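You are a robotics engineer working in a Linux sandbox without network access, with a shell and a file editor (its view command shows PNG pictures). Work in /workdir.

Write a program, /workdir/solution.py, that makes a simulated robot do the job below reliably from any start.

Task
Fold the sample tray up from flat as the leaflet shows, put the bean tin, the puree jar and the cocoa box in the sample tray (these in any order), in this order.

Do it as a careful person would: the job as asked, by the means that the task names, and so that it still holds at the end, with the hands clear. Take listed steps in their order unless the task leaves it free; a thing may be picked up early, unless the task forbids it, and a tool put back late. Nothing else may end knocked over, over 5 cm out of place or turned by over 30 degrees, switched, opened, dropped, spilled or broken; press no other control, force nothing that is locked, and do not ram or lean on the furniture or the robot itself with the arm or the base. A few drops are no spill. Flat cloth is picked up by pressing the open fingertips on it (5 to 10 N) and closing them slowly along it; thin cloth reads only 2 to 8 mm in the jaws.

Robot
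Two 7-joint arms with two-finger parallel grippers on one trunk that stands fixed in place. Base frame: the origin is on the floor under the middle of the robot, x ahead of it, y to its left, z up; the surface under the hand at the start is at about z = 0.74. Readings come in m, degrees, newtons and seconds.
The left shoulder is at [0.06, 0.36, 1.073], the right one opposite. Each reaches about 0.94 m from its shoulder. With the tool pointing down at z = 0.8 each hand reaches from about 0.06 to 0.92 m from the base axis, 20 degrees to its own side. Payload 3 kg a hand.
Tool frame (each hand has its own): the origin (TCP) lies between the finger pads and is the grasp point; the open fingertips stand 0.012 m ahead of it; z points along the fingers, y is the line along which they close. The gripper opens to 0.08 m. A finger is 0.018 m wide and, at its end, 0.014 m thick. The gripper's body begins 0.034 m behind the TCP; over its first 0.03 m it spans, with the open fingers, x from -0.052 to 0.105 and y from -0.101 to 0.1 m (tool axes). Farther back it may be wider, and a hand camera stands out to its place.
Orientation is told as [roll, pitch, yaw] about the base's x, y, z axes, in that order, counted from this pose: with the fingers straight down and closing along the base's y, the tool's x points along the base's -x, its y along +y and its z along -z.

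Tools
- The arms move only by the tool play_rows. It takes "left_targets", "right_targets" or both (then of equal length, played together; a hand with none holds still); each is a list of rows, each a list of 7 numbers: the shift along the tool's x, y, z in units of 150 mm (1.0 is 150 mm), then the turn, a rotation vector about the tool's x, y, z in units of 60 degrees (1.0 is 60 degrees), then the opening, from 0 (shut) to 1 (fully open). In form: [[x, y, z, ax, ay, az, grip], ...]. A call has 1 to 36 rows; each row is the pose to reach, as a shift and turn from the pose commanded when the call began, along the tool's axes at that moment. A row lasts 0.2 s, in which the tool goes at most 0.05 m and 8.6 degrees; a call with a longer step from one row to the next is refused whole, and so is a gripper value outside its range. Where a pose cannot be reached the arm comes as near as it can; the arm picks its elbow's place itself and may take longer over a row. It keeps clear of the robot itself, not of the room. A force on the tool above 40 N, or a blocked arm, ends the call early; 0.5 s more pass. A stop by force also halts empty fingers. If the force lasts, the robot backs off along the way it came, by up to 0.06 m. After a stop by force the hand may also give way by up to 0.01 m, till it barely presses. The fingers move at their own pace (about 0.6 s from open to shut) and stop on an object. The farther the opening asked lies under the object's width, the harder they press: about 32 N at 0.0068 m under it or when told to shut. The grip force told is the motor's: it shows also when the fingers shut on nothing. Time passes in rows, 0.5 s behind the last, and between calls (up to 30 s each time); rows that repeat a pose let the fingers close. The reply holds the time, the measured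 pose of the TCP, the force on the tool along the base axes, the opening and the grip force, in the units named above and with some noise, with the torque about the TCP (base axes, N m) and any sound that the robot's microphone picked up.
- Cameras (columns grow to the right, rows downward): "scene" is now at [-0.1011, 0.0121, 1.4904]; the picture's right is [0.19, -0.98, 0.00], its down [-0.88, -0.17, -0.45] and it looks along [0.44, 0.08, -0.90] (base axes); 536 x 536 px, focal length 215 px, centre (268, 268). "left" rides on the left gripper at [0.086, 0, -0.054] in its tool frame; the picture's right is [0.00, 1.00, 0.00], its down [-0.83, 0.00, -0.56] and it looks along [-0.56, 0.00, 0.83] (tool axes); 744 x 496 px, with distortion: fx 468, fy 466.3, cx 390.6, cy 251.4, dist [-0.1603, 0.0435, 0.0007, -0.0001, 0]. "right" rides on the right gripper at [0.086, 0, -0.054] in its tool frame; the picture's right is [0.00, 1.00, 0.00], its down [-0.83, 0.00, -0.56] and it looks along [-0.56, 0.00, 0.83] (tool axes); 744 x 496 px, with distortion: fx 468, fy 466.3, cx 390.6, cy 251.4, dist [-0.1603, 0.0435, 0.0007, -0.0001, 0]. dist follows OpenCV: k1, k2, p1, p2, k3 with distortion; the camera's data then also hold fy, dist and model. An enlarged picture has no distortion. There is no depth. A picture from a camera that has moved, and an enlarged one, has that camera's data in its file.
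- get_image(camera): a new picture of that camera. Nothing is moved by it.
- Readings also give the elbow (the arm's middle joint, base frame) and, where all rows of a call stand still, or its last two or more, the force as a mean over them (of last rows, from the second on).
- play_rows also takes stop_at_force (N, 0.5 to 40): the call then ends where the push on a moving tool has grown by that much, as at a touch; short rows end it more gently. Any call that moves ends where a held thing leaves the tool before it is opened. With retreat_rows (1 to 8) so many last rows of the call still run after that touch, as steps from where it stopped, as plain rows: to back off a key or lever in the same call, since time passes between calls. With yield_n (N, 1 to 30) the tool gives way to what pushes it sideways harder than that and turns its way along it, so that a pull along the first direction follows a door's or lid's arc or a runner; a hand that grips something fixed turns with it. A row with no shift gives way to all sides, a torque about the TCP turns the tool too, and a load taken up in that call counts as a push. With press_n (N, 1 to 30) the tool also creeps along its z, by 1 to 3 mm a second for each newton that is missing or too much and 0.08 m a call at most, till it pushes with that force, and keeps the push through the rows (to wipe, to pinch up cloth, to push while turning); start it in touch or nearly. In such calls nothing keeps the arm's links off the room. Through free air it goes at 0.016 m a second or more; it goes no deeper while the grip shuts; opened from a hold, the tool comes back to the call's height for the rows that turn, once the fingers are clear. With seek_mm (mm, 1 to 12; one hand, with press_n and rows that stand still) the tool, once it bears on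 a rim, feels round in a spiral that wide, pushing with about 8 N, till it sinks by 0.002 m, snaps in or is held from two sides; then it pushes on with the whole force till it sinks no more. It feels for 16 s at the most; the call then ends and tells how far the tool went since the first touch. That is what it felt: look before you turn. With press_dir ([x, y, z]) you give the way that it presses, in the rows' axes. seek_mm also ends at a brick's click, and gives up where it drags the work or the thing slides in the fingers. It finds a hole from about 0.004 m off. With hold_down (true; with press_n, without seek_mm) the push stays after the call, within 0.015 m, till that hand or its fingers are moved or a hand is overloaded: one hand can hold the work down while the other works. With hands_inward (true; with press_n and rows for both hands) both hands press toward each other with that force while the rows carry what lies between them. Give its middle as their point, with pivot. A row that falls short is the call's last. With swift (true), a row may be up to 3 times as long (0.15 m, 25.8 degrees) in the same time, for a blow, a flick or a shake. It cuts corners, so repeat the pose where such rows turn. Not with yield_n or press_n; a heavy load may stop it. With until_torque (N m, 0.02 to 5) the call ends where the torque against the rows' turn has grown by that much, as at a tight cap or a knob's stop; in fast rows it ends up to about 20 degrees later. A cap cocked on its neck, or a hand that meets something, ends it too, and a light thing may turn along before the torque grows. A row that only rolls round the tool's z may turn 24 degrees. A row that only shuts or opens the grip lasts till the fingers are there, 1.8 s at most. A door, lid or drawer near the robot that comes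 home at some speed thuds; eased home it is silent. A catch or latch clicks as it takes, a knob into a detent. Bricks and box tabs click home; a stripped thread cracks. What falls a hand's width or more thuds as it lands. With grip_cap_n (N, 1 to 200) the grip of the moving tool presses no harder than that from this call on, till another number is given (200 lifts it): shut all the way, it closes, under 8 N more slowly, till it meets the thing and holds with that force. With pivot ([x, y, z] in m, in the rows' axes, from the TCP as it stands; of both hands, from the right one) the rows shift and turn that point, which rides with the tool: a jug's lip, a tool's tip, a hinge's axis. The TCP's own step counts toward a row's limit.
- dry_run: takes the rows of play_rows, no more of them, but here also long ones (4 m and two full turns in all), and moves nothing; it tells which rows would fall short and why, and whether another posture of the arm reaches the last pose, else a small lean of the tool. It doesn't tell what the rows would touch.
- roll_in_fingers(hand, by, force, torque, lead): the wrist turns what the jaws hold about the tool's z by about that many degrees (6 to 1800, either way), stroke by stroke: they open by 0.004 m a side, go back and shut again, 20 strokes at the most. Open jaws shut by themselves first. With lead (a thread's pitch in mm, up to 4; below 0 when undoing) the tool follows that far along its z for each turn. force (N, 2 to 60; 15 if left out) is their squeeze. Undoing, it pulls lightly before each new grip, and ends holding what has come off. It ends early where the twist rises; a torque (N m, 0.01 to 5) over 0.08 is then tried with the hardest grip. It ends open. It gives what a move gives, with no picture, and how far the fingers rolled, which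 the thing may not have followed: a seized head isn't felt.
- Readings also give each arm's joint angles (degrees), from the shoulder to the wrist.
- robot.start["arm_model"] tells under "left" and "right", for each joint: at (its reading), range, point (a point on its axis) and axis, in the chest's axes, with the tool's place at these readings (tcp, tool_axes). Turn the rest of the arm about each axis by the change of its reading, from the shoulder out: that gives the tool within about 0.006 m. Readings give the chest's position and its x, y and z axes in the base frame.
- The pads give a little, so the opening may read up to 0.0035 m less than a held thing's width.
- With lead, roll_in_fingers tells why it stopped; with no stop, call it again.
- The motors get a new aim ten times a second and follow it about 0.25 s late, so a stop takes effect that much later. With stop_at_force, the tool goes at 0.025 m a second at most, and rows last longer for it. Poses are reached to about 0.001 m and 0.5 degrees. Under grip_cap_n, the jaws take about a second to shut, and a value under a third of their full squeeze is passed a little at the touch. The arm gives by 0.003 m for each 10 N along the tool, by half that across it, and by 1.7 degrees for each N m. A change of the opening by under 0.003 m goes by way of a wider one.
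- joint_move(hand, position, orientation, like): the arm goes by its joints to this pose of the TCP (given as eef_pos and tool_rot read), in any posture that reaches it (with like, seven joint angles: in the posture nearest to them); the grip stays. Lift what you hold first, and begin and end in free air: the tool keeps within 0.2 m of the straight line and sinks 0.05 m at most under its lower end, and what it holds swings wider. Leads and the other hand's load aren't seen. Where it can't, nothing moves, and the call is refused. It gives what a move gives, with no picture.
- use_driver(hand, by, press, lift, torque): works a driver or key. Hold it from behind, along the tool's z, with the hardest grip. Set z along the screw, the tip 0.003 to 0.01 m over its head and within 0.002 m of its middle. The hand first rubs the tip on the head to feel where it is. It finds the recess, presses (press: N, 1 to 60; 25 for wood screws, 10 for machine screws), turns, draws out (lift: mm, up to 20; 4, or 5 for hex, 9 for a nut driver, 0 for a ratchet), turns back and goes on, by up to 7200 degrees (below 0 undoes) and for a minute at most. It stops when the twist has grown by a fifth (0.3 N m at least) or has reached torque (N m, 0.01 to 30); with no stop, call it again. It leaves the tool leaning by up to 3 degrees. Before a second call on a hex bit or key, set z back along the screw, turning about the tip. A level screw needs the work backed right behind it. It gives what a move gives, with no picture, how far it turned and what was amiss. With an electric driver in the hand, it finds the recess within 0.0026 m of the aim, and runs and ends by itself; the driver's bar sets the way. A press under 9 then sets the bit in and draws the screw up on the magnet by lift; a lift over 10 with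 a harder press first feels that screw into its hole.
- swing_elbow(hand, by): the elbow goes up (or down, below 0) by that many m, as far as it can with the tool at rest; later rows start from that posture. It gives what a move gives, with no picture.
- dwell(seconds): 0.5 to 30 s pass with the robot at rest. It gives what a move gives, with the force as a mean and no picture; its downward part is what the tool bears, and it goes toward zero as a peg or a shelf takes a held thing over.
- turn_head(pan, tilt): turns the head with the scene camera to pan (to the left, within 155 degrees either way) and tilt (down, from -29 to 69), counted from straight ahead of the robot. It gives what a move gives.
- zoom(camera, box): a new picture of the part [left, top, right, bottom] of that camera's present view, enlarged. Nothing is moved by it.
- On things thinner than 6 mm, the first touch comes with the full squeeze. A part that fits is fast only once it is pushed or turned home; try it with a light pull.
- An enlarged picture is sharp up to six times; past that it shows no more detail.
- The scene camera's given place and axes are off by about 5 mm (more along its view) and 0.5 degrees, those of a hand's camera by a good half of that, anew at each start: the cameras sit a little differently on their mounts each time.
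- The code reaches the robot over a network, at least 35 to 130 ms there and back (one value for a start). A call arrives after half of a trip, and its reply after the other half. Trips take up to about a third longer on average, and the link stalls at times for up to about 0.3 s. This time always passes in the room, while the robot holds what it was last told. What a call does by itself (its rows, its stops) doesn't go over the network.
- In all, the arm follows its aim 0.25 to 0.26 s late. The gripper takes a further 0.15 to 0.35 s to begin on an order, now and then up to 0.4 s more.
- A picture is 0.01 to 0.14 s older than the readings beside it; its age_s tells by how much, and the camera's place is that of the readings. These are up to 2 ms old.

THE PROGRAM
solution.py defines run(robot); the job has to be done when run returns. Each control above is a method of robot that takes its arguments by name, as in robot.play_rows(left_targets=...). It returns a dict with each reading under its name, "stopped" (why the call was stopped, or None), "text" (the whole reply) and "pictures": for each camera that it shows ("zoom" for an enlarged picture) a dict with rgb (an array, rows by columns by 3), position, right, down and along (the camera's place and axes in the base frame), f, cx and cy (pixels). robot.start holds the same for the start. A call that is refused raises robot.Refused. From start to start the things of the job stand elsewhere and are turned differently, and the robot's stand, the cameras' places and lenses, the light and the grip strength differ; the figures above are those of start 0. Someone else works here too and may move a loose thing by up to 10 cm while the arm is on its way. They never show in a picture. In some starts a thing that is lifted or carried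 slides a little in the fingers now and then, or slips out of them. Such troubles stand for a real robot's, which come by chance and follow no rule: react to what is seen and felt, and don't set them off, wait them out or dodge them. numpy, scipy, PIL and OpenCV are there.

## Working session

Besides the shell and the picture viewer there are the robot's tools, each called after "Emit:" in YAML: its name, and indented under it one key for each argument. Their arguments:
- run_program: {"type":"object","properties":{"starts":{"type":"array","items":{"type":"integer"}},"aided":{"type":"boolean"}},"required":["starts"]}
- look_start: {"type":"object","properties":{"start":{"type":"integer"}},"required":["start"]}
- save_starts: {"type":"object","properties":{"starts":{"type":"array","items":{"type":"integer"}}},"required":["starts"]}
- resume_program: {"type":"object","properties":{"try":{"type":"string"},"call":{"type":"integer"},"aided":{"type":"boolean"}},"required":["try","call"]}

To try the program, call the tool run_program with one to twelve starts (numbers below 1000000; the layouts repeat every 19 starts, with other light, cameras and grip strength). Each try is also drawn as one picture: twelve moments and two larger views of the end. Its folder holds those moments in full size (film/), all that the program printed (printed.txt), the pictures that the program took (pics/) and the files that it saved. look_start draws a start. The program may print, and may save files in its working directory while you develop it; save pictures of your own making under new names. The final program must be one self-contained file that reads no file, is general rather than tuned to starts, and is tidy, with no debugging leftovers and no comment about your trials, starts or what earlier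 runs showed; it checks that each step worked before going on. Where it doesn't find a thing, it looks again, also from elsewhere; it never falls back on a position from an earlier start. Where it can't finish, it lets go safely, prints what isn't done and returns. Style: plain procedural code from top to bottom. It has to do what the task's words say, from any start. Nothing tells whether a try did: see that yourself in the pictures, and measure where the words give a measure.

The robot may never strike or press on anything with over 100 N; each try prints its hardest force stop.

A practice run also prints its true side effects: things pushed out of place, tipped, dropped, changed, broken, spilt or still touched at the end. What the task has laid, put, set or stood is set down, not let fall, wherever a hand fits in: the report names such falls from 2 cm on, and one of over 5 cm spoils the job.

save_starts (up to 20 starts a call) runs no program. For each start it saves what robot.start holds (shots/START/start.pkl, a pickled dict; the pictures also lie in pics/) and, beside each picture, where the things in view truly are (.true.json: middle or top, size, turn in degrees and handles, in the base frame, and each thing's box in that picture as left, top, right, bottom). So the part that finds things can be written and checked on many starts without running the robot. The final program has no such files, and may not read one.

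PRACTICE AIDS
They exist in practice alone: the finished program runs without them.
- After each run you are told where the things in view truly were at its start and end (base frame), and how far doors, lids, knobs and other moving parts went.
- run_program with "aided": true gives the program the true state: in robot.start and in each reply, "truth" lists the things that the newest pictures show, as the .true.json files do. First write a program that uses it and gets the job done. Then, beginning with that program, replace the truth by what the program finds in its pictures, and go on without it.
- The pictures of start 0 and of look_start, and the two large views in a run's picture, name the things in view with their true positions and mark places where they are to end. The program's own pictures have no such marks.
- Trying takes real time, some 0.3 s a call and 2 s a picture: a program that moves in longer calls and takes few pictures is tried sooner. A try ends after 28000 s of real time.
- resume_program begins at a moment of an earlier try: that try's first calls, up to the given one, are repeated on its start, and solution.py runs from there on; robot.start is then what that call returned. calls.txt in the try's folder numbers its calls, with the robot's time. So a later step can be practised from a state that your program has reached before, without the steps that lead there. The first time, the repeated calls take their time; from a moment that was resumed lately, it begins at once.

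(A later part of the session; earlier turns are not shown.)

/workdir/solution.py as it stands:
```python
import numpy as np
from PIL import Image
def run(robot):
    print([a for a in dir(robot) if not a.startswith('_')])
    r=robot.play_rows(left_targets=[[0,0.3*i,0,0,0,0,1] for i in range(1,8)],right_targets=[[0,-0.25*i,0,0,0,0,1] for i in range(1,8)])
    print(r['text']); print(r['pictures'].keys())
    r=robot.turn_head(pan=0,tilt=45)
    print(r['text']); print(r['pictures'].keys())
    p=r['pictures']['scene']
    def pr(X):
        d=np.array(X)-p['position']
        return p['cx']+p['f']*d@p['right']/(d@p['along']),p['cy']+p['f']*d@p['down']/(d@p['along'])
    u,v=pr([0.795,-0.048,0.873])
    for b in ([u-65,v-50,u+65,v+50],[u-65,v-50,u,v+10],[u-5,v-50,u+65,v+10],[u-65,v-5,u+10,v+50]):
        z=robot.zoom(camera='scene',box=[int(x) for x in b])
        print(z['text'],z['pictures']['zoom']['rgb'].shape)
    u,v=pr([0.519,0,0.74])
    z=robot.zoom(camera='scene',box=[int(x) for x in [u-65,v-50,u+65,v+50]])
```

Emit:
run_program:
  starts: [1]
  aided: true

```text
start 1: the program crashed; ended at 3 s after 2 calls; force stops 0; side effects: none; picture: runs/002_start1/film.png
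truly, at the start (base frame, m): sample tray middle [0.519, 0.003, 0.741], turned -58.0 degrees; bean tin middle [0.496, 0.425, 0.765], turned 161.0 degrees; sample tray inside top [0.522, 0.005, 0.742], turned -58.0 degrees; puree jar middle [0.513, -0.305, 0.764], turned 155.0 degrees; cocoa box middle [0.407, -0.384, 0.763], turned -166.0 degrees; sample tray right inner wall middle [0.623, -0.163, 0.741], turned to 0.0 degrees (shut 90.0, open 0.0); sample tray right wall top middle [0.607, -0.137, 0.741], turned to 0.0 degrees (shut 90.0, open 0.0); sample tray right front ear middle [0.511, -0.159, 0.741], turned to 0.0 degrees (shut 90.0, open 0.0); sample tray right outer wall middle [0.59, -0.111, 0.741], turned to 0.0 degrees (shut 90.0, open 0.0); sample tray right back ear middle [0.668, -0.061, 0.741], turned to 0.0 degrees (shut 90.0, open 0.0); leaflet middle [0.795, -0.048, 0.873], turned -95.0 degrees; sample tray left back ear middle [0.527, 0.165, 0.741], turned to 0.0 degrees (shut 90.0, open 0.0); sample tray back wall middle [0.599, 0.053, 0.741], turned to 0.0 degrees (shut 90.0, open 0.0); sample tray front wall middle [0.439, -0.048, 0.741], turned to 0.0 degrees (shut 90.0, open 0.0); sample tray left outer wall middle [0.448, 0.117, 0.741], turned to 0.0 degrees (shut 90.0, open 0.0); sample tray left wall top middle [0.431, 0.143, 0.741], turned to 0.0 degrees (shut 90.0, open 0.0)
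truly, at the end (base frame, m): sample tray middle [0.519, 0.003, 0.741], turned -58.0 degrees; bean tin middle [0.496, 0.425, 0.765], turned 161.0 degrees; sample tray inside top [0.522, 0.005, 0.742], turned -58.0 degrees; puree jar middle [0.513, -0.305, 0.764], turned 155.0 degrees; cocoa box middle [0.407, -0.384, 0.763], turned -166.0 degrees; espresso cup middle [0.86, 0.36, 0.768], turned -10.0 degrees; sample tray right inner wall middle [0.623, -0.163, 0.741], turned to 0.0 degrees (shut 90.0, open 0.0); sample tray right front ear middle [0.511, -0.159, 0.741], turned to 0.0 degrees (shut 90.0, open 0.0); sample tray right wall top middle [0.607, -0.137, 0.741], turned to 0.0 degrees (shut 90.0, open 0.0); sample tray left back ear middle [0.527, 0.165, 0.741], turned to 0.0 degrees (shut 90.0, open 0.0)
truly, parts that move: sample tray right inner wall turns from 90 (shut) to 0 (open) degrees: 0 at the start, 0 to 0 on the way, 0 at the end; sample tray right wall top turns from 90 (shut) to 0 (open) degrees: 0 at the start, 0 to 0 on the way, 0 at the end; sample tray right front ear turns from 90 (shut) to 0 (open) degrees: 0 at the start, 0 to 0 on the way, 0 at the end; sample tray right outer wall turns from 90 (shut) to 0 (open) degrees: 0 at the start, 0 to 0 on the way, 0 at the end; sample tray right back ear turns from 90 (shut) to 0 (open) degrees: 0 at the start, 0 to 0 on the way, 0 at the end; sample tray left back ear turns from 90 (shut) to 0 (open) degrees: 0 at the start, 0 to 0 on the way, 0 at the end; sample tray back wall turns from 90 (shut) to 0 (open) degrees: 0 at the start, 0 to 0 on the way, 0 at the end; sample tray front wall turns from 90 (shut) to 0 (open) degrees: 0 at the start, 0 to 0 on the way, 0 at the end
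['Refused', 'start']
t: 2.1
left_eef_pos: [0.6344, 0.472, 1.047]
left_tool_rot: [-0.1, 0.1, 0.0]
left_force: [-0.8, -0.1, 0.5]
left_ft_torque: [-0.01, -0.04, -0.02]
left_finger_gap: 0.0799
left_grip_force: 0.1
left_joint angles: [-1.6, 7.8, -9.8, 112.4, 1.6, 60.0, -12.1]
left_elbow: [0.1808, 0.3789, 1.3714]
right_eef_pos: [0.588, -0.5088, 0.9722]
right_tool_rot: [0.1, 0.0, 0.0]
right_force: [-0.2, 0.0, -0.4]
right_ft_torque: [0.01, 0.0, -0.04]
right_finger_gap: 0.0803
right_grip_force: 0.0
right_joint angles: [-8.0, 7.2, -7.8, 125.1, 1.4, 47.8, -16.8]
right_elbow: [0.1752, -0.3858, 1.3753]
left joints allow a turn about the tool's z of: [200.0, -130.0]
right joints allow a turn about the tool's z of: [130.0, -190.0]
chest position: [-0.0001, 0.0001, 1.073]
chest axes: [[1.0, 0.0, 0.0], [0.0, 1.0, 0.0], [0.0, 0.0, 1.0]]
head pan, tilt: [-0.2, 61.0]
dict_keys([])
t: 3.4
left_eef_pos: [0.6344, 0.4715, 1.0474]
left_tool_rot: [0.0, 0.0, 0.0]
left_force: [0.4, 0.7, -0.4]
left_ft_torque: [0.03, -0.03, 0.03]
left_finger_gap: 0.0799
left_grip_force: 0.0
left_joint angles: [-1.6, 7.7, -9.8, 112.5, 1.5, 59.9, -12.0]
left_elbow: [0.1797, 0.3777, 1.372]
right_eef_pos: [0.5881, -0.5085, 0.9724]
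right_tool_rot: [0.0, 0.0, 0.0]
right_force: [0.2, 0.2, 0.0]
right_ft_torque: [-0.04, 0.01, 0.02]
right_finger_gap: 0.0803
right_grip_force: 0.1
right_joint angles: [-8.0, 7.1, -7.8, 125.2, 1.3, 47.8, -16.6]
right_elbow: [0.1752, -0.3858, 1.3753]
chest position: [-0.0001, 0.0001, 1.073]
chest axes: [[1.0, 0.0, 0.0], [0.0, 1.0, 0.0], [0.0, 0.0, 1.0]]
head pan, tilt: [0.1, 45.0]
dict_keys([])
Traceback (most recent call last):
  File "solution.py", line 9, in run
    p=r['pictures']['scene']
      ~~~~~~~~~~~~~^^^^^^^^^
KeyError: 'scene'
```

```bash
cd /workdir; sed -i "s/    p=r\['pictures'\]\['scene'\]/    r=robot.get_image(camera='scene'); print(r['text']); p=r['pictures']['scene']/" solution.py; cat >> solution.py <<'E'
    robot.turn_head(pan=0,tilt=25)
    robot.get_image(camera='scene')
    robot.zoom(camera='scene',box=[50,150,250,350])
    robot.zoom(camera='scene',box=[300,150,500,350])
E
ls -R runs
```

```text
runs:
002_start1

runs/002_start1:
calls.txt
film
film.png
pics
printed.txt
solution.py

runs/002_start1/film:
00_0s.png
01_0s.png
02_0s.png
03_0s.png
04_0s.png
05_0s.png
06_3s.png
07_3s.png
08_3s.png
09_3s.png
10_3s.png
11_3s.png

runs/002_start1/pics:
000_left.json
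000_left.png
000_right.json
000_right.png
000_scene.json
000_scene.png
```

Emit:
run_program:
  starts: [1]
  aided: true

```text
start 1: the program ran to its end; ended at 5 s after 12 calls; force stops 0; side effects: none; picture: runs/003_start1/film.png
truly, at the start (base frame, m): sample tray middle [0.519, 0.003, 0.741], turned -58.0 degrees; bean tin middle [0.496, 0.425, 0.765], turned 161.0 degrees; sample tray inside top [0.522, 0.005, 0.742], turned -58.0 degrees; puree jar middle [0.513, -0.305, 0.764], turned 155.0 degrees; cocoa box middle [0.407, -0.384, 0.763], turned -166.0 degrees; sample tray right inner wall middle [0.623, -0.163, 0.741], turned to 0.0 degrees (shut 90.0, open 0.0); sample tray right wall top middle [0.607, -0.137, 0.741], turned to 0.0 degrees (shut 90.0, open 0.0); sample tray right front ear middle [0.511, -0.159, 0.741], turned to 0.0 degrees (shut 90.0, open 0.0); sample tray right outer wall middle [0.59, -0.111, 0.741], turned to 0.0 degrees (shut 90.0, open 0.0); sample tray right back ear middle [0.668, -0.061, 0.741], turned to 0.0 degrees (shut 90.0, open 0.0); leaflet middle [0.795, -0.048, 0.873], turned -95.0 degrees; sample tray left back ear middle [0.527, 0.165, 0.741], turned to 0.0 degrees (shut 90.0, open 0.0); sample tray back wall middle [0.599, 0.053, 0.741], turned to 0.0 degrees (shut 90.0, open 0.0); sample tray front wall middle [0.439, -0.048, 0.741], turned to 0.0 degrees (shut 90.0, open 0.0); sample tray left outer wall middle [0.448, 0.117, 0.741], turned to 0.0 degrees (shut 90.0, open 0.0); sample tray left wall top middle [0.431, 0.143, 0.741], turned to 0.0 degrees (shut 90.0, open 0.0)
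truly, at the end (base frame, m): sample tray middle [0.519, 0.003, 0.741], turned -58.0 degrees; bean tin middle [0.496, 0.425, 0.765], turned 161.0 degrees; sample tray inside top [0.522, 0.005, 0.742], turned -58.0 degrees; puree jar middle [0.513, -0.305, 0.764], turned 155.0 degrees; cocoa box middle [0.407, -0.384, 0.763], turned -166.0 degrees; espresso cup middle [0.86, 0.36, 0.768], turned -10.0 degrees; sample tray right inner wall middle [0.623, -0.163, 0.741], turned to 0.0 degrees (shut 90.0, open 0.0); sample tray right front ear middle [0.511, -0.159, 0.741], turned to 0.0 degrees (shut 90.0, open 0.0); sample tray right wall top middle [0.607, -0.137, 0.741], turned to 0.0 degrees (shut 90.0, open 0.0); sample tray left back ear middle [0.527, 0.165, 0.741], turned to 0.0 degrees (shut 90.0, open 0.0)
truly, parts that move: sample tray right inner wall turns from 90 (shut) to 0 (open) degrees: 0 at the start, 0 to 0 on the way, 0 at the end; sample tray right wall top turns from 90 (shut) to 0 (open) degrees: 0 at the start, 0 to 0 on the way, 0 at the end; sample tray right front ear turns from 90 (shut) to 0 (open) degrees: 0 at the start, 0 to 0 on the way, 0 at the end; sample tray right outer wall turns from 90 (shut) to 0 (open) degrees: 0 at the start, 0 to 0 on the way, 0 at the end; sample tray right back ear turns from 90 (shut) to 0 (open) degrees: 0 at the start, 0 to 0 on the way, 0 at the end; sample tray left back ear turns from 90 (shut) to 0 (open) degrees: 0 at the start, 0 to 0 on the way, 0 at the end; sample tray back wall turns from 90 (shut) to 0 (open) degrees: 0 at the start, 0 to 0 on the way, 0 at the end; sample tray front wall turns from 90 (shut) to 0 (open) degrees: 0 at the start, 0 to 0 on the way, 0 at the end
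['Refused', 'start']
t: 2.1
left_eef_pos: [0.6344, 0.472, 1.047]
left_tool_rot: [-0.1, 0.1, 0.0]
left_force: [-0.8, -0.1, 0.5]
left_ft_torque: [-0.01, -0.04, -0.02]
left_finger_gap: 0.0799
left_grip_force: 0.1
left_joint angles: [-1.6, 7.8, -9.8, 112.4, 1.6, 60.0, -12.1]
left_elbow: [0.1808, 0.3789, 1.3714]
right_eef_pos: [0.588, -0.5088, 0.9722]
right_tool_rot: [0.1, 0.0, 0.0]
right_force: [-0.2, 0.0, -0.4]
right_ft_torque: [0.01, 0.0, -0.04]
right_finger_gap: 0.0803
right_grip_force: 0.0
right_joint angles: [-8.0, 7.2, -7.8, 125.1, 1.4, 47.8, -16.8]
right_elbow: [0.1752, -0.3858, 1.3753]
left joints allow a turn about the tool's z of: [200.0, -130.0]
right joints allow a turn about the tool's z of: [130.0, -190.0]
chest position: [-0.0001, 0.0001, 1.073]
chest axes: [[1.0, 0.0, 0.0], [0.0, 1.0, 0.0], [0.0, 0.0, 1.0]]
head pan, tilt: [-0.2, 61.0]
dict_keys([])
t: 3.4
left_eef_pos: [0.6344, 0.4715, 1.0474]
left_tool_rot: [0.0, 0.0, 0.0]
left_force: [0.4, 0.7, -0.4]
left_ft_torque: [0.03, -0.03, 0.03]
left_finger_gap: 0.0799
left_grip_force: 0.0
left_joint angles: [-1.6, 7.7, -9.8, 112.5, 1.5, 59.9, -12.0]
left_elbow: [0.1797, 0.3777, 1.372]
right_eef_pos: [0.5881, -0.5085, 0.9724]
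right_tool_rot: [0.0, 0.0, 0.0]
right_force: [0.2, 0.2, 0.0]
right_ft_torque: [-0.04, 0.01, 0.02]
right_finger_gap: 0.0803
right_grip_force: 0.1
right_joint angles: [-8.0, 7.1, -7.8, 125.2, 1.3, 47.8, -16.6]
right_elbow: [0.1752, -0.3858, 1.3753]
chest position: [-0.0001, 0.0001, 1.073]
chest axes: [[1.0, 0.0, 0.0], [0.0, 1.0, 0.0], [0.0, 0.0, 1.0]]
head pan, tilt: [0.1, 45.0]
dict_keys([])
taken
4.12 times; it has an f, cx and cy of its own (536, 536, 3)
8.25 times; it has an f, cx and cy of its own (536, 536, 3)
7.66 times; it has an f, cx and cy of its own (536, 536, 3)
7.15 times; it has an f, cx and cy of its own (536, 536, 3)
```

```bash
cd /workdir; ls runs/003_start1/pics; cat runs/003_start1/calls.txt; python3 -c "
from PIL import Image
import glob
fs=sorted(glob.glob('runs/003_start1/pics/*.png'))[4:]
print(fs)
W=Image.new('RGB',(536*3,536*3))
for i,f in enumerate(fs): W.paste(Image.open(f),(536*(i%3),536*(i//3)))
W.save('/tmp/a.png')"
```

```text
000_left.json
000_left.png
000_right.json
000_right.png
000_scene.json
000_scene.png
003_scene.json
003_scene.png
004_zoom.json
004_zoom.png
005_zoom.json
005_zoom.png
006_zoom.json
006_zoom.png
007_zoom.json
007_zoom.png
008_zoom.json
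008_zoom.png
010_scene.json
010_scene.png
011_zoom.json
011_zoom.png
012_zoom.json
012_zoom.png
1 2.1 s play_rows
2 3.4 s turn_head
3 3.4 s get_image
4 3.5 s zoom
5 3.6 s zoom
6 3.6 s zoom
7 3.7 s zoom
8 3.8 s zoom
9 5.1 s turn_head
10 5.1 s get_image
11 5.2 s zoom
12 5.3 s zoom
['runs/003_start1/pics/004_zoom.png', 'runs/003_start1/pics/005_zoom.png', 'runs/003_start1/pics/006_zoom.png', 'runs/003_start1/pics/007_zoom.png', 'runs/003_start1/pics/008_zoom.png', 'runs/003_start1/pics/010_scene.png', 'runs/003_start1/pics/011_zoom.png', 'runs/003_start1/pics/012_zoom.png']
```

View /tmp/a.png

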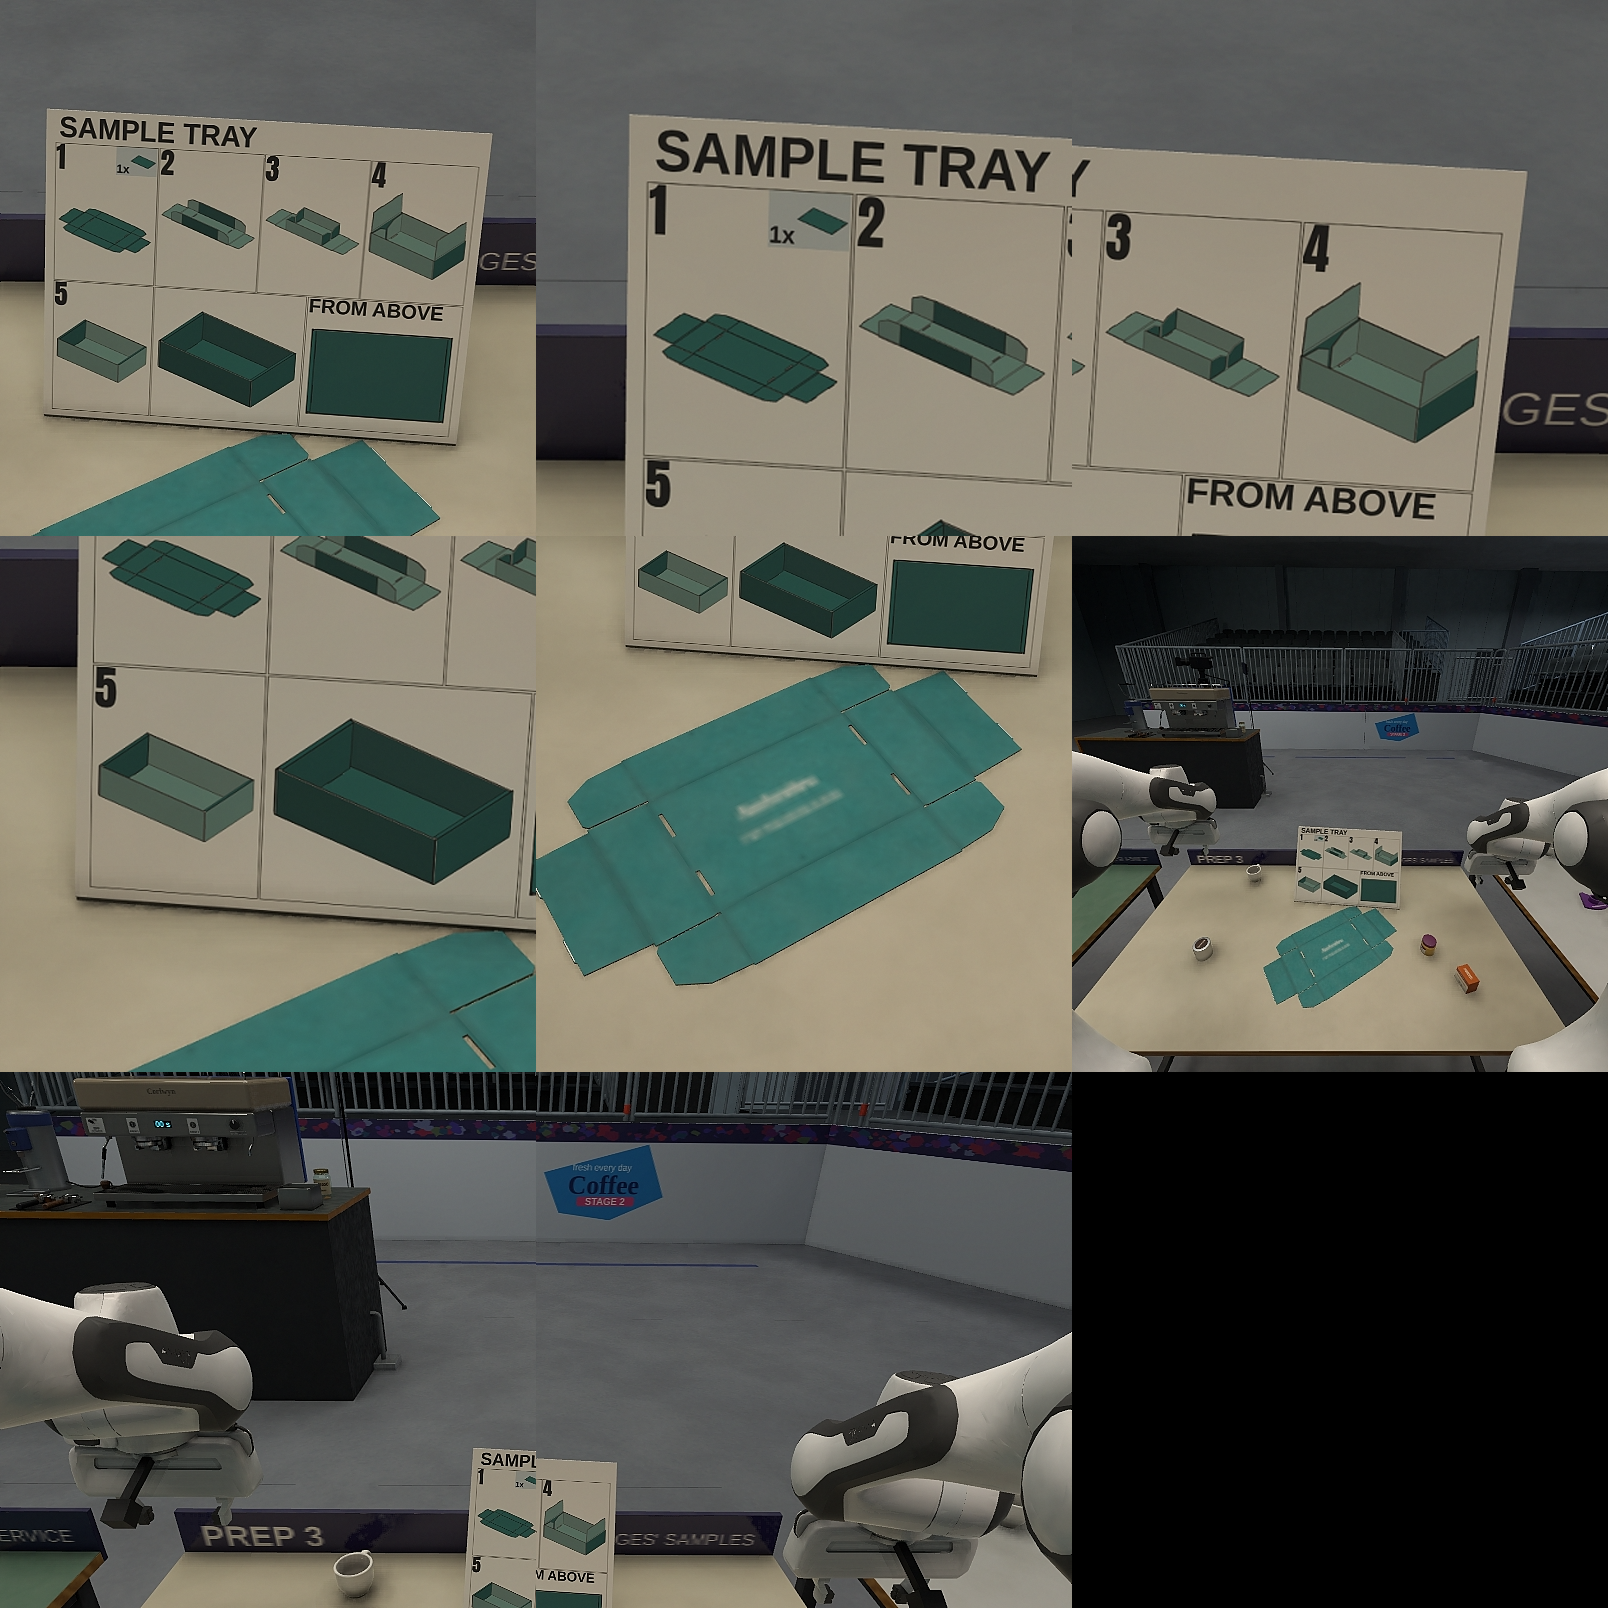

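View /workdir/runs/003_start1/film.png

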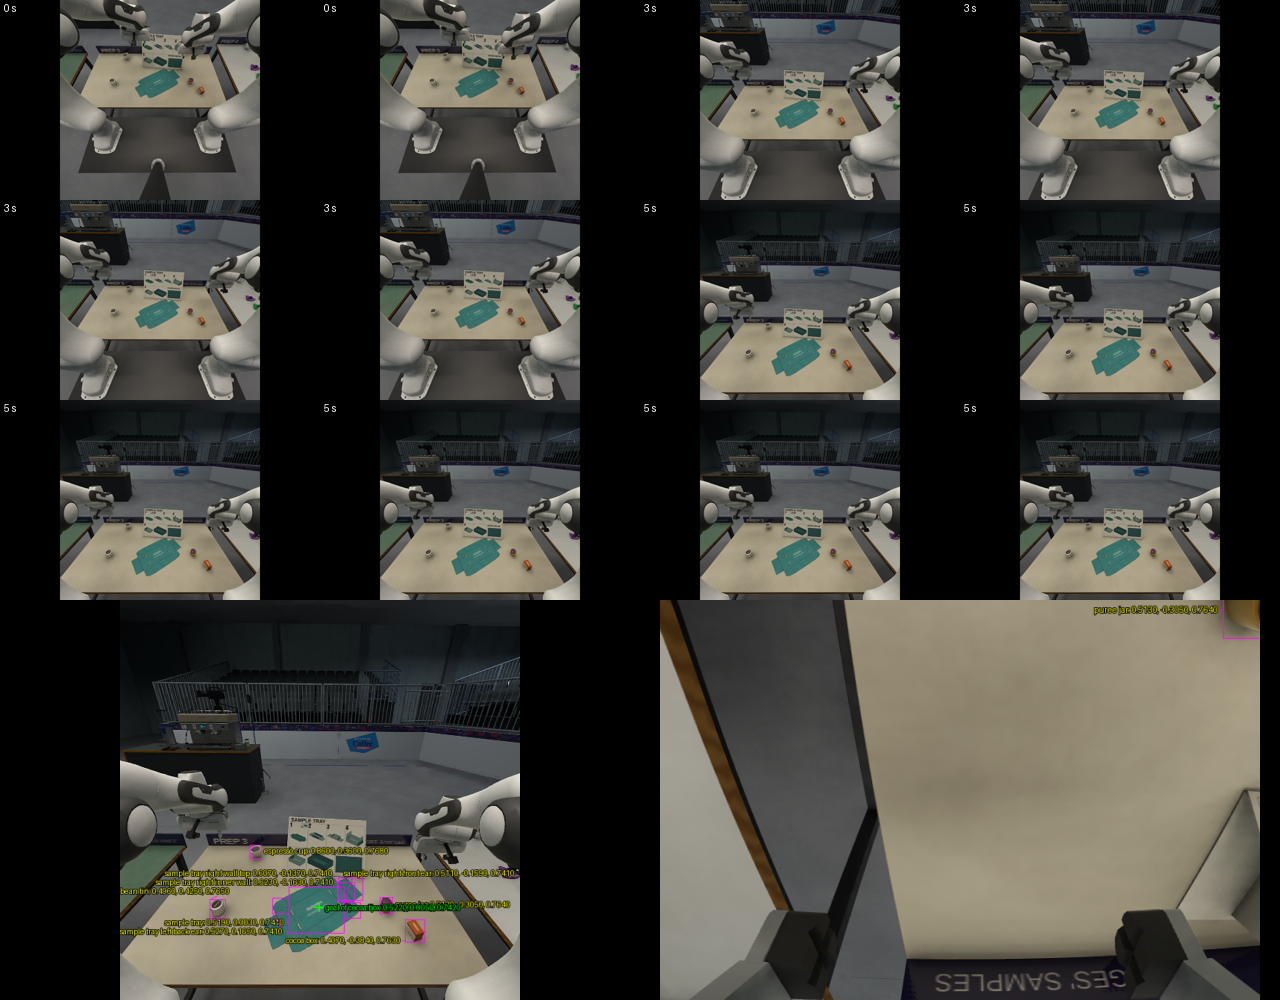

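```bash
mkdir -p /workdir/dev; cd /workdir; cat > dev/lib.py <<'E'
import numpy as np, cv2, pickle
from scipy.spatial.transform import Rotation as Rot
R0=np.diag([-1.,1.,-1.])
S={}
LOG=open('log.txt','w')
def log(*a):
    print(*[np.round(x,4).tolist() if isinstance(x,(np.ndarray,float)) else x for x in a],file=LOG,flush=True)
def rot(ax,deg):
    ax={'x':[1,0,0],'y':[0,1,0],'z':[0,0,1]}[ax] if isinstance(ax,str) else ax
    ax=np.array(ax,float)
    return Rot.from_rotvec(ax/np.linalg.norm(ax)*np.radians(deg)).as_matrix()
def V(*a): return np.array(a,float)
def meas(h,r=None):
    r=r or S['r']
    return np.array(r[h+'_eef_pos']),Rot.from_euler('xyz',r[h+'_tool_rot'],degrees=True).as_matrix()@R0
def init(robot):
    S['robot']=robot;S['r']=robot.start;S['cmd']={h:list(meas(h))+[min(1,robot.start[h+'_finger_gap']/0.08)] for h in('left','right')};S['T']={};S['n']=0
    note(robot.start)
def note(r):
    t=r.get('truth')
    if t:
        for x in (t['things'] if isinstance(t,dict) else t): S['T'][x['name']]=x
def call(name,**k):
    r=getattr(S['robot'],name)(**k);S['n']+=1
    if 'left_eef_pos' in r: S['r']=r
    note(r)
    return r
def pic(cam): return call('get_image',camera=cam)['pictures'][cam]
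def proj(p,X):
    d=np.array(X)-p['position']
    return V(p['cx']+p['f']*(d@p['right'])/(d@p['along']),p['cy']+p['f']*(d@p['down'])/(d@p['along']))
def zoom(X,half,cam='scene',p=None):
    p=p or S.get('scene') or pic(cam)
    u,v=proj(p,X);h=half*p['f']/((np.array(X)-p['position'])@p['along'])
    H,W=p['rgb'].shape[:2]
    return call('zoom',camera=cam,box=[int(max(0,u-h)),int(max(0,v-h)),int(min(W,u+h)),int(min(H,v+h))])
def head(pan,tilt):
    call('turn_head',pan=pan,tilt=tilt);S['scene']=pic('scene')
def move(left=None,right=None,step=0.04,turn=8.,hold=0,**kw):
    """paths: lists of (pos,R,grip), None keeps"""
    paths={h:(p if isinstance(p,list) else [p]) for h,p in(('left',left),('right',right)) if p is not None}
    n=max(len(p) for p in paths.values());rows={h:[] for h in paths};cur={h:S['cmd'][h] for h in paths}
    for i in range(n):
        nx={};k=1
        for h,p in paths.items():
            w=p[min(i,len(p)-1)];nx[h]=[cur[h][j] if j>=len(w) or w[j] is None else w[j] for j in range(3)]
            k=max(k,np.linalg.norm(nx[h][0]-cur[h][0])/step,np.degrees(Rot.from_matrix(cur[h][1].T@nx[h][1]).magnitude())/turn)
        k=int(np.ceil(k-1e-6))
        for h in paths:
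            rv=Rot.from_matrix(cur[h][1].T@nx[h][1]).as_rotvec()
            for j in range(1,k+1):
                rows[h].append([cur[h][0]+(nx[h][0]-cur[h][0])*j/k,cur[h][1]@Rot.from_rotvec(rv*j/k).as_matrix(),nx[h][2]])
        cur=nx
    for h in rows: rows[h]+=[rows[h][-1]]*hold
    N=len(next(iter(rows.values())))
    for a in range(0,N,36):
        args={}
        for h in rows:
            p,R,_=S['cmd'][h]
            args[h+'_targets']=[[*map(float,R.T@(q-p)/0.15),*map(float,np.degrees(Rot.from_matrix(R.T@Q).as_rotvec())/60),float(g)] for q,Q,g in rows[h][a:a+36]]
        r=call('play_rows',**args,**kw)
        for h in rows: S['cmd'][h]=list(rows[h][a:a+36][-1])
        if r['stopped'] or 'press_n' in kw:
            for h in rows: S['cmd'][h][:2]=meas(h)
        msg=[f"#{S['n']} t={r['t']}"]
        for h in rows:
            p,R=meas(h);e=(p-rows[h][a:a+36][-1][0])*1000
            msg+=[h[0],np.round(p*1000,1).tolist(),'e',np.round(e,1).tolist(),round(np.degrees(Rot.from_matrix(R.T@rows[h][a:a+36][-1][1]).magnitude()),1),'F',r[h+'_force'],'g',r[h+'_finger_gap']]
        ex=[l for l in r['text'].split('\n') if not l.startswith(('t:','left_','right_','chest','head','left joints','right joints'))]
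        log(*msg,*ex)
        if r['stopped']: break
    return r
def angles():
    sh=lambda n:''.join(w[0] for w in n.split()[2:])
    return ' '.join(f"{sh(n)}={t['now']:.0f}" for n,t in sorted(S['T'].items()) if 'now' in t)
def tray():
    t=S['T']['sample tray'];y=t['yaw']%180-180
    return V(*t['centre'][:2],0.74),y
E
cat > dev/mk.sh <<'E'
#!/bin/bash
cd /workdir; cat dev/lib.py "$@" > solution.py; python3 -m py_compile solution.py
E
chmod +x dev/mk.sh
cat > dev/mont.py <<'E'
import sys,glob,os
from PIL import Image,ImageDraw
run=sys.argv[1]
if run=='last': run=sorted(glob.glob('/workdir/runs/*'))[-1]
else: run=glob.glob(f'/workdir/runs/{run}*')[0]
pat=sys.argv[2] if len(sys.argv)>2 else 'zoom'
w=int(sys.argv[3]) if len(sys.argv)>3 else 400
cols=int(sys.argv[4]) if len(sys.argv)>4 else 4
lo=int(sys.argv[5]) if len(sys.argv)>5 else 1
hi=int(sys.argv[6]) if len(sys.argv)>6 else 9999
fs=[f for f in sorted(glob.glob(run+'/pics/*.png')) if any(p in os.path.basename(f) for p in pat.split(',')) and lo<=int(os.path.basename(f).split('_')[0])<=hi]
ims=[Image.open(f) for f in fs]
ims=[i.resize((w,int(w*i.height/i.width)),Image.LANCZOS) for i in ims]
h=max(i.height for i in ims)
W=Image.new('RGB',(w*min(cols,len(ims)),h*((len(ims)+cols-1)//cols)))
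for k,(f,i) in enumerate(zip(fs,ims)):
    ImageDraw.Draw(i).text((3,3),os.path.basename(f)[:-4],fill=(255,255,0)); W.paste(i,(w*(k%cols),h*(k//cols)))
W.save('/tmp/a.png');print(run,len(ims),W.size)
E
cat > dev/e1.py <<'E'
def run(robot):
    init(robot)
    log(str(robot.start['truth'])[:300])
    c,y=tray()
    # camera straight down
    Rd=rot('y',34)@R0
    move(left=(V(0.45,0.4,1.05),R0,1),right=(V(0.42,-0.4,1.05),R0,1))
    for dy in (-0.13,0.0,0.13):
        move(right=(c+V(0,dy,0.30)-Rd@V(0.086,0,-0.054),Rd,1),hold=2)
        r=call('zoom',camera='right',box=[0,0,744,496]); log(angles())
    # look at the left fingers from the side
    move(right=(V(0.42,-0.2,0.95),R0,1))
    Rs=rot('z',90)@rot('y',-56)@R0
    move(right=(V(0.42,-0.12,0.90)-Rs@V(0.086,0,-0.054),Rs,1))
    for yaw,g in((0,1),(-90,1),(-90,0),(-45,0.5)):
        move(left=(V(0.42,0.17,0.87),rot('z',yaw)@R0,g),hold=4)
        p=pic('right')
        zoom(V(0.42,0.17,0.875),0.06,'right',p)
E
dev/mk.sh dev/e1.py
```

```text
(no output)
```

Emit:
run_program:
  starts: [9]
  aided: true

```text
start 9: the program ran to its end; ended at 26 s after 21 calls; force stops 0; side effects: none; picture: runs/004_start9/film.png
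truly, at the start (base frame, m): sample tray middle [0.358, -0.079, 0.741], turned 87.0 degrees; bean tin middle [0.414, 0.308, 0.765], turned -17.0 degrees; sample tray inside top [0.354, -0.078, 0.742], turned 87.0 degrees; puree jar middle [0.555, -0.297, 0.764], turned -79.0 degrees; cocoa box middle [0.579, -0.381, 0.763], turned 123.0 degrees; sample tray left front ear middle [0.445, -0.216, 0.741], turned to 0.0 degrees (shut 90.0, open 0.0); sample tray left inner wall middle [0.35, -0.274, 0.741], turned to 0.0 degrees (shut 90.0, open 0.0); sample tray left wall top middle [0.351, -0.244, 0.741], turned to 0.0 degrees (shut 90.0, open 0.0); sample tray left outer wall middle [0.352, -0.213, 0.741], turned to 0.0 degrees (shut 90.0, open 0.0); sample tray right front ear middle [0.457, 0.05, 0.741], turned to 0.0 degrees (shut 90.0, open 0.0); sample tray right inner wall middle [0.367, 0.117, 0.741], turned to 0.0 degrees (shut 90.0, open 0.0); sample tray right wall top middle [0.366, 0.087, 0.741], turned to 0.0 degrees (shut 90.0, open 0.0); sample tray left back ear middle [0.26, -0.207, 0.741], turned to 0.0 degrees (shut 90.0, open 0.0); sample tray front wall middle [0.453, -0.083, 0.741], turned to 0.0 degrees (shut 90.0, open 0.0); leaflet middle [0.753, -0.086, 0.873], turned -92.0 degrees; sample tray right outer wall middle [0.365, 0.056, 0.741], turned to 0.0 degrees (shut 90.0, open 0.0)
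truly, at the end (base frame, m): sample tray middle [0.358, -0.079, 0.741], turned 87.0 degrees; bean tin middle [0.414, 0.308, 0.765], turned -17.0 degrees; sample tray inside top [0.354, -0.078, 0.742], turned 87.0 degrees; puree jar middle [0.555, -0.297, 0.764], turned -79.0 degrees; cocoa box middle [0.579, -0.381, 0.763], turned 123.0 degrees; sample tray right inner wall middle [0.367, 0.117, 0.741], turned to 0.0 degrees (shut 90.0, open 0.0); sample tray right wall top middle [0.366, 0.087, 0.741], turned to 0.0 degrees (shut 90.0, open 0.0); sample tray right front ear middle [0.457, 0.05, 0.741], turned to 0.0 degrees (shut 90.0, open 0.0); sample tray right outer wall middle [0.365, 0.056, 0.741], turned to 0.0 degrees (shut 90.0, open 0.0); sample tray front wall middle [0.453, -0.083, 0.741], turned to 0.0 degrees (shut 90.0, open 0.0); sample tray right back ear middle [0.272, 0.058, 0.741], turned to 0.0 degrees (shut 90.0, open 0.0); sample tray back wall middle [0.264, -0.074, 0.741], turned to -0.0 degrees (shut 90.0, open 0.0); sample tray left front ear middle [0.445, -0.216, 0.741], turned to 0.0 degrees (shut 90.0, open 0.0); sample tray left outer wall middle [0.352, -0.213, 0.741], turned to 0.0 degrees (shut 90.0, open 0.0); sample tray left wall top middle [0.351, -0.244, 0.741], turned to 0.0 degrees (shut 90.0, open 0.0); sample tray left back ear middle [0.26, -0.207, 0.741], turned to 0.0 degrees (shut 90.0, open 0.0)
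truly, parts that move: sample tray left front ear turns from 90 (shut) to 0 (open) degrees: 0 at the start, 0 to 0 on the way, 0 at the end; sample tray left inner wall turns from 90 (shut) to 0 (open) degrees: 0 at the start, 0 to 0 on the way, 0 at the end; sample tray left wall top turns from 90 (shut) to 0 (open) degrees: 0 at the start, 0 to 0 on the way, 0 at the end; sample tray left outer wall turns from 90 (shut) to 0 (open) degrees: 0 at the start, 0 to 0 on the way, 0 at the end; sample tray right front ear turns from 90 (shut) to 0 (open) degrees: 0 at the start, 0 to 0 on the way, 0 at the end; sample tray right inner wall turns from 90 (shut) to 0 (open) degrees: 0 at the start, 0 to 0 on the way, 0 at the end; sample tray right wall top turns from 90 (shut) to 0 (open) degrees: 0 at the start, 0 to 0 on the way, 0 at the end; sample tray left back ear turns from 90 (shut) to 0 (open) degrees: 0 at the start, 0 to 0 on the way, 0 at the end
```

```bash
cd /workdir; r=$(ls -d runs/* | tail -1); ls $r; cat $r/log.txt; python3 dev/mont.py last zoom,right 600 3
```

```text
calls.txt
film
film.png
log.txt
pics
printed.txt
solution.py
[{'name': 'sample tray', 'centre': [0.358, -0.079, 0.741], 'size': [0.211, 0.132, 0.002], 'yaw': 87.0, 'tilt': 0, 'foot_top_z': [0.74, 0.742]}, {'name': 'bean tin', 'centre': [0.414, 0.308, 0.765], 'size': [0.051, 0.051, 0.05], 'yaw': -17.0, 'tilt': 0, 'foot_top_z': [0.74, 0.79]}, {'name': 'sample t
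#1 t=2.0 l [449.5, 399.5, 1048.3] e [-0.5, -0.5, -1.7] 0.2 F [-0.1, 0.1, -0.2] g 0.0801 r [421.5, -400.7, 1049.8] e [1.5, -0.7, -0.2] 0.1 F [1.8, -0.3, 0.5] g 0.0801
#2 t=4.1 r [397.8, -209.6, 947.5] e [-1.3, -0.6, 0.4] 0.3 F [-0.5, 0.5, -0.8] g 0.0801
bw=-0 fw=0 lbe=0 lfe=0 liw=0 low=0 lwt=0 rbe=0 rfe=0 riw=0 row=0 rwt=0
#4 t=6.0 r [398.8, -78.4, 947.1] e [-0.3, 0.6, -0.0] 0.1 F [0.0, -0.2, -0.1] g 0.0801
bw=-0 fw=0 lbe=0 lfe=0 liw=0 low=0 lwt=0 rbe=0 rfe=0 riw=0 row=0 rwt=0
#6 t=7.8 r [399.4, 52.0, 947.2] e [0.3, 1.0, 0.1] 0.1 F [0.8, 0.1, -0.6] g 0.0801
bw=-0 fw=0 lbe=0 lfe=0 liw=0 low=0 lwt=0 rbe=0 rfe=0 riw=0 row=0 rwt=0
#8 t=10.6 r [422.1, -199.8, 951.0] e [2.1, 0.2, 1.0] 0.3 F [-0.3, 0.4, -0.1] g 0.0801
#9 t=13.8 r [420.8, -26.4, 941.3] e [0.8, 0.7, 0.2] 0.2 F [-0.5, -0.6, -0.4] g 0.0801
#10 t=16.7 l [419.2, 171.0, 872.0] e [-0.8, 1.0, 2.0] 0.0 F [0.6, 0.1, -0.6] g 0.0801
#13 t=20.6 l [420.1, 169.6, 870.0] e [0.1, -0.4, 0.0] 0.1 F [0.7, 0.2, 0.5] g 0.0801
#16 t=23.3 l [420.1, 169.6, 869.9] e [0.1, -0.4, -0.1] 0.1 F [-0.5, -0.2, -0.6] g 0.0
#19 t=26.0 l [420.1, 169.7, 870.0] e [0.1, -0.3, 0.0] 0.1 F [-0.4, 0.5, -0.8] g 0.0399
/workdir/runs/004_start9 11 (1800, 1612)
```

View /tmp/a.png

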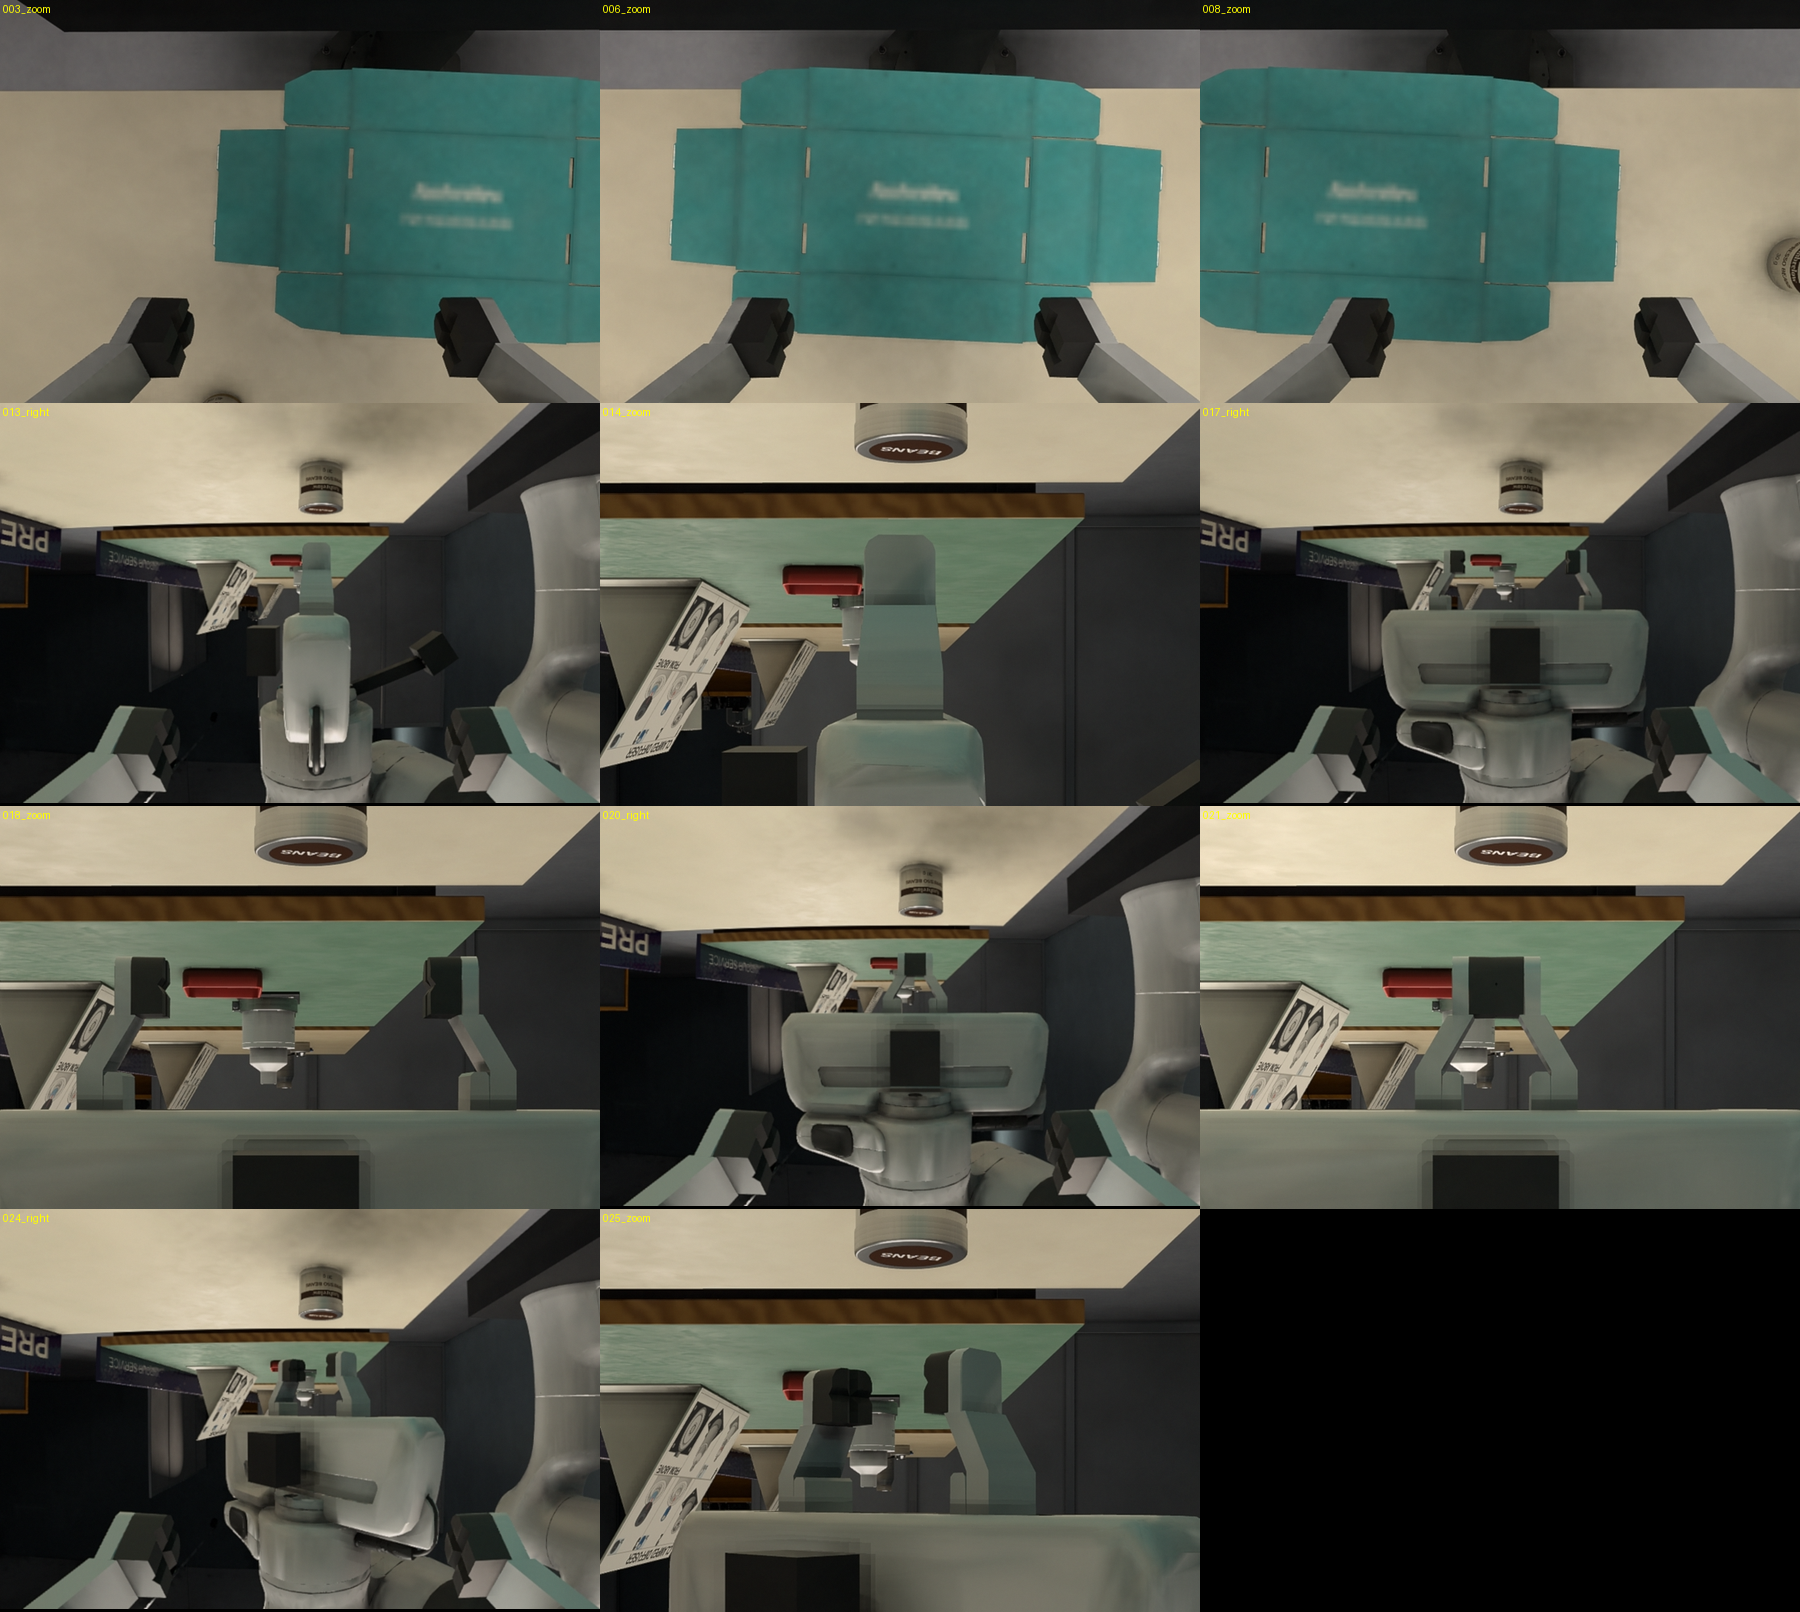

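```bash
cd /workdir; cat > dev/rect.py <<'E'
import json,sys,cv2,numpy as np
def load(f):
    p=json.load(open(f+'.json'));p={k:(np.array(v) if isinstance(v,list) else v) for k,v in p.items()};p['rgb']=cv2.imread(f+'.png')[...,::-1].copy();return p
def proj(p,X):
    d=X-p['position'];z=d@p['along'];x=d@p['right']/z;y=d@p['down']/z
    if 'dist' in p:
        k1,k2,p1,p2,k3=p['dist'];r=x*x+y*y;g=1+k1*r+k2*r*r+k3*r**3
        x,y=x*g+2*p1*x*y+p2*(r+2*x*x),y*g+p1*(r+2*y*y)+2*p2*x*y
    return np.stack([p['cx']+p['f']*x,p['cy']+p.get('fy',p['f'])*y],-1)
if __name__=='__main__':
    p=load('runs/004_start9/pics/006_zoom');print({k:v for k,v in p.items() if k!='rgb'})
    a=np.radians(87.1);eu=np.array([np.cos(a),np.sin(a),0]);ev=np.array([-np.sin(a),np.cos(a),0])
    k=3
    u,v=np.meshgrid(np.arange(-240*k,240*k)/k/1000,np.arange(-135*k,135*k)/k/1000)
    X=np.array([0.358,-0.079,0.742])+u[...,None]*eu+v[...,None]*ev
    m=proj(p,X).astype('f4');im=cv2.remap(p['rgb'],m[...,0],m[...,1],cv2.INTER_CUBIC)
    for t in range(-240,240,10):
        cv2.line(im,((t+240)*k,0),((t+240)*k,14 if t%50 else 30),(255,0,0));
        if t%50==0: cv2.putText(im,str(t),((t+240)*k,42),0,.4,(255,0,0))
    for t in range(-130,135,10): cv2.line(im,(0,(t+135)*k),(14 if t%50 else 30,(t+135)*k),(255,0,0))
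    cv2.imwrite('/tmp/a.png',im[...,::-1])
E
python3 dev/rect.py
```

```text
{'position': array([ 0.358 , -0.0793,  1.0406]), 'right': array([4.e-04, 1.e+00, 4.e-04]), 'down': array([ 1.0e+00, -4.0e-04,  3.4e-03]), 'along': array([ 3.4e-03,  4.0e-04, -1.0e+00]), 'f': 406.2, 'cx': 392.6, 'cy': 254.4, 'age_s': 0.115}
```

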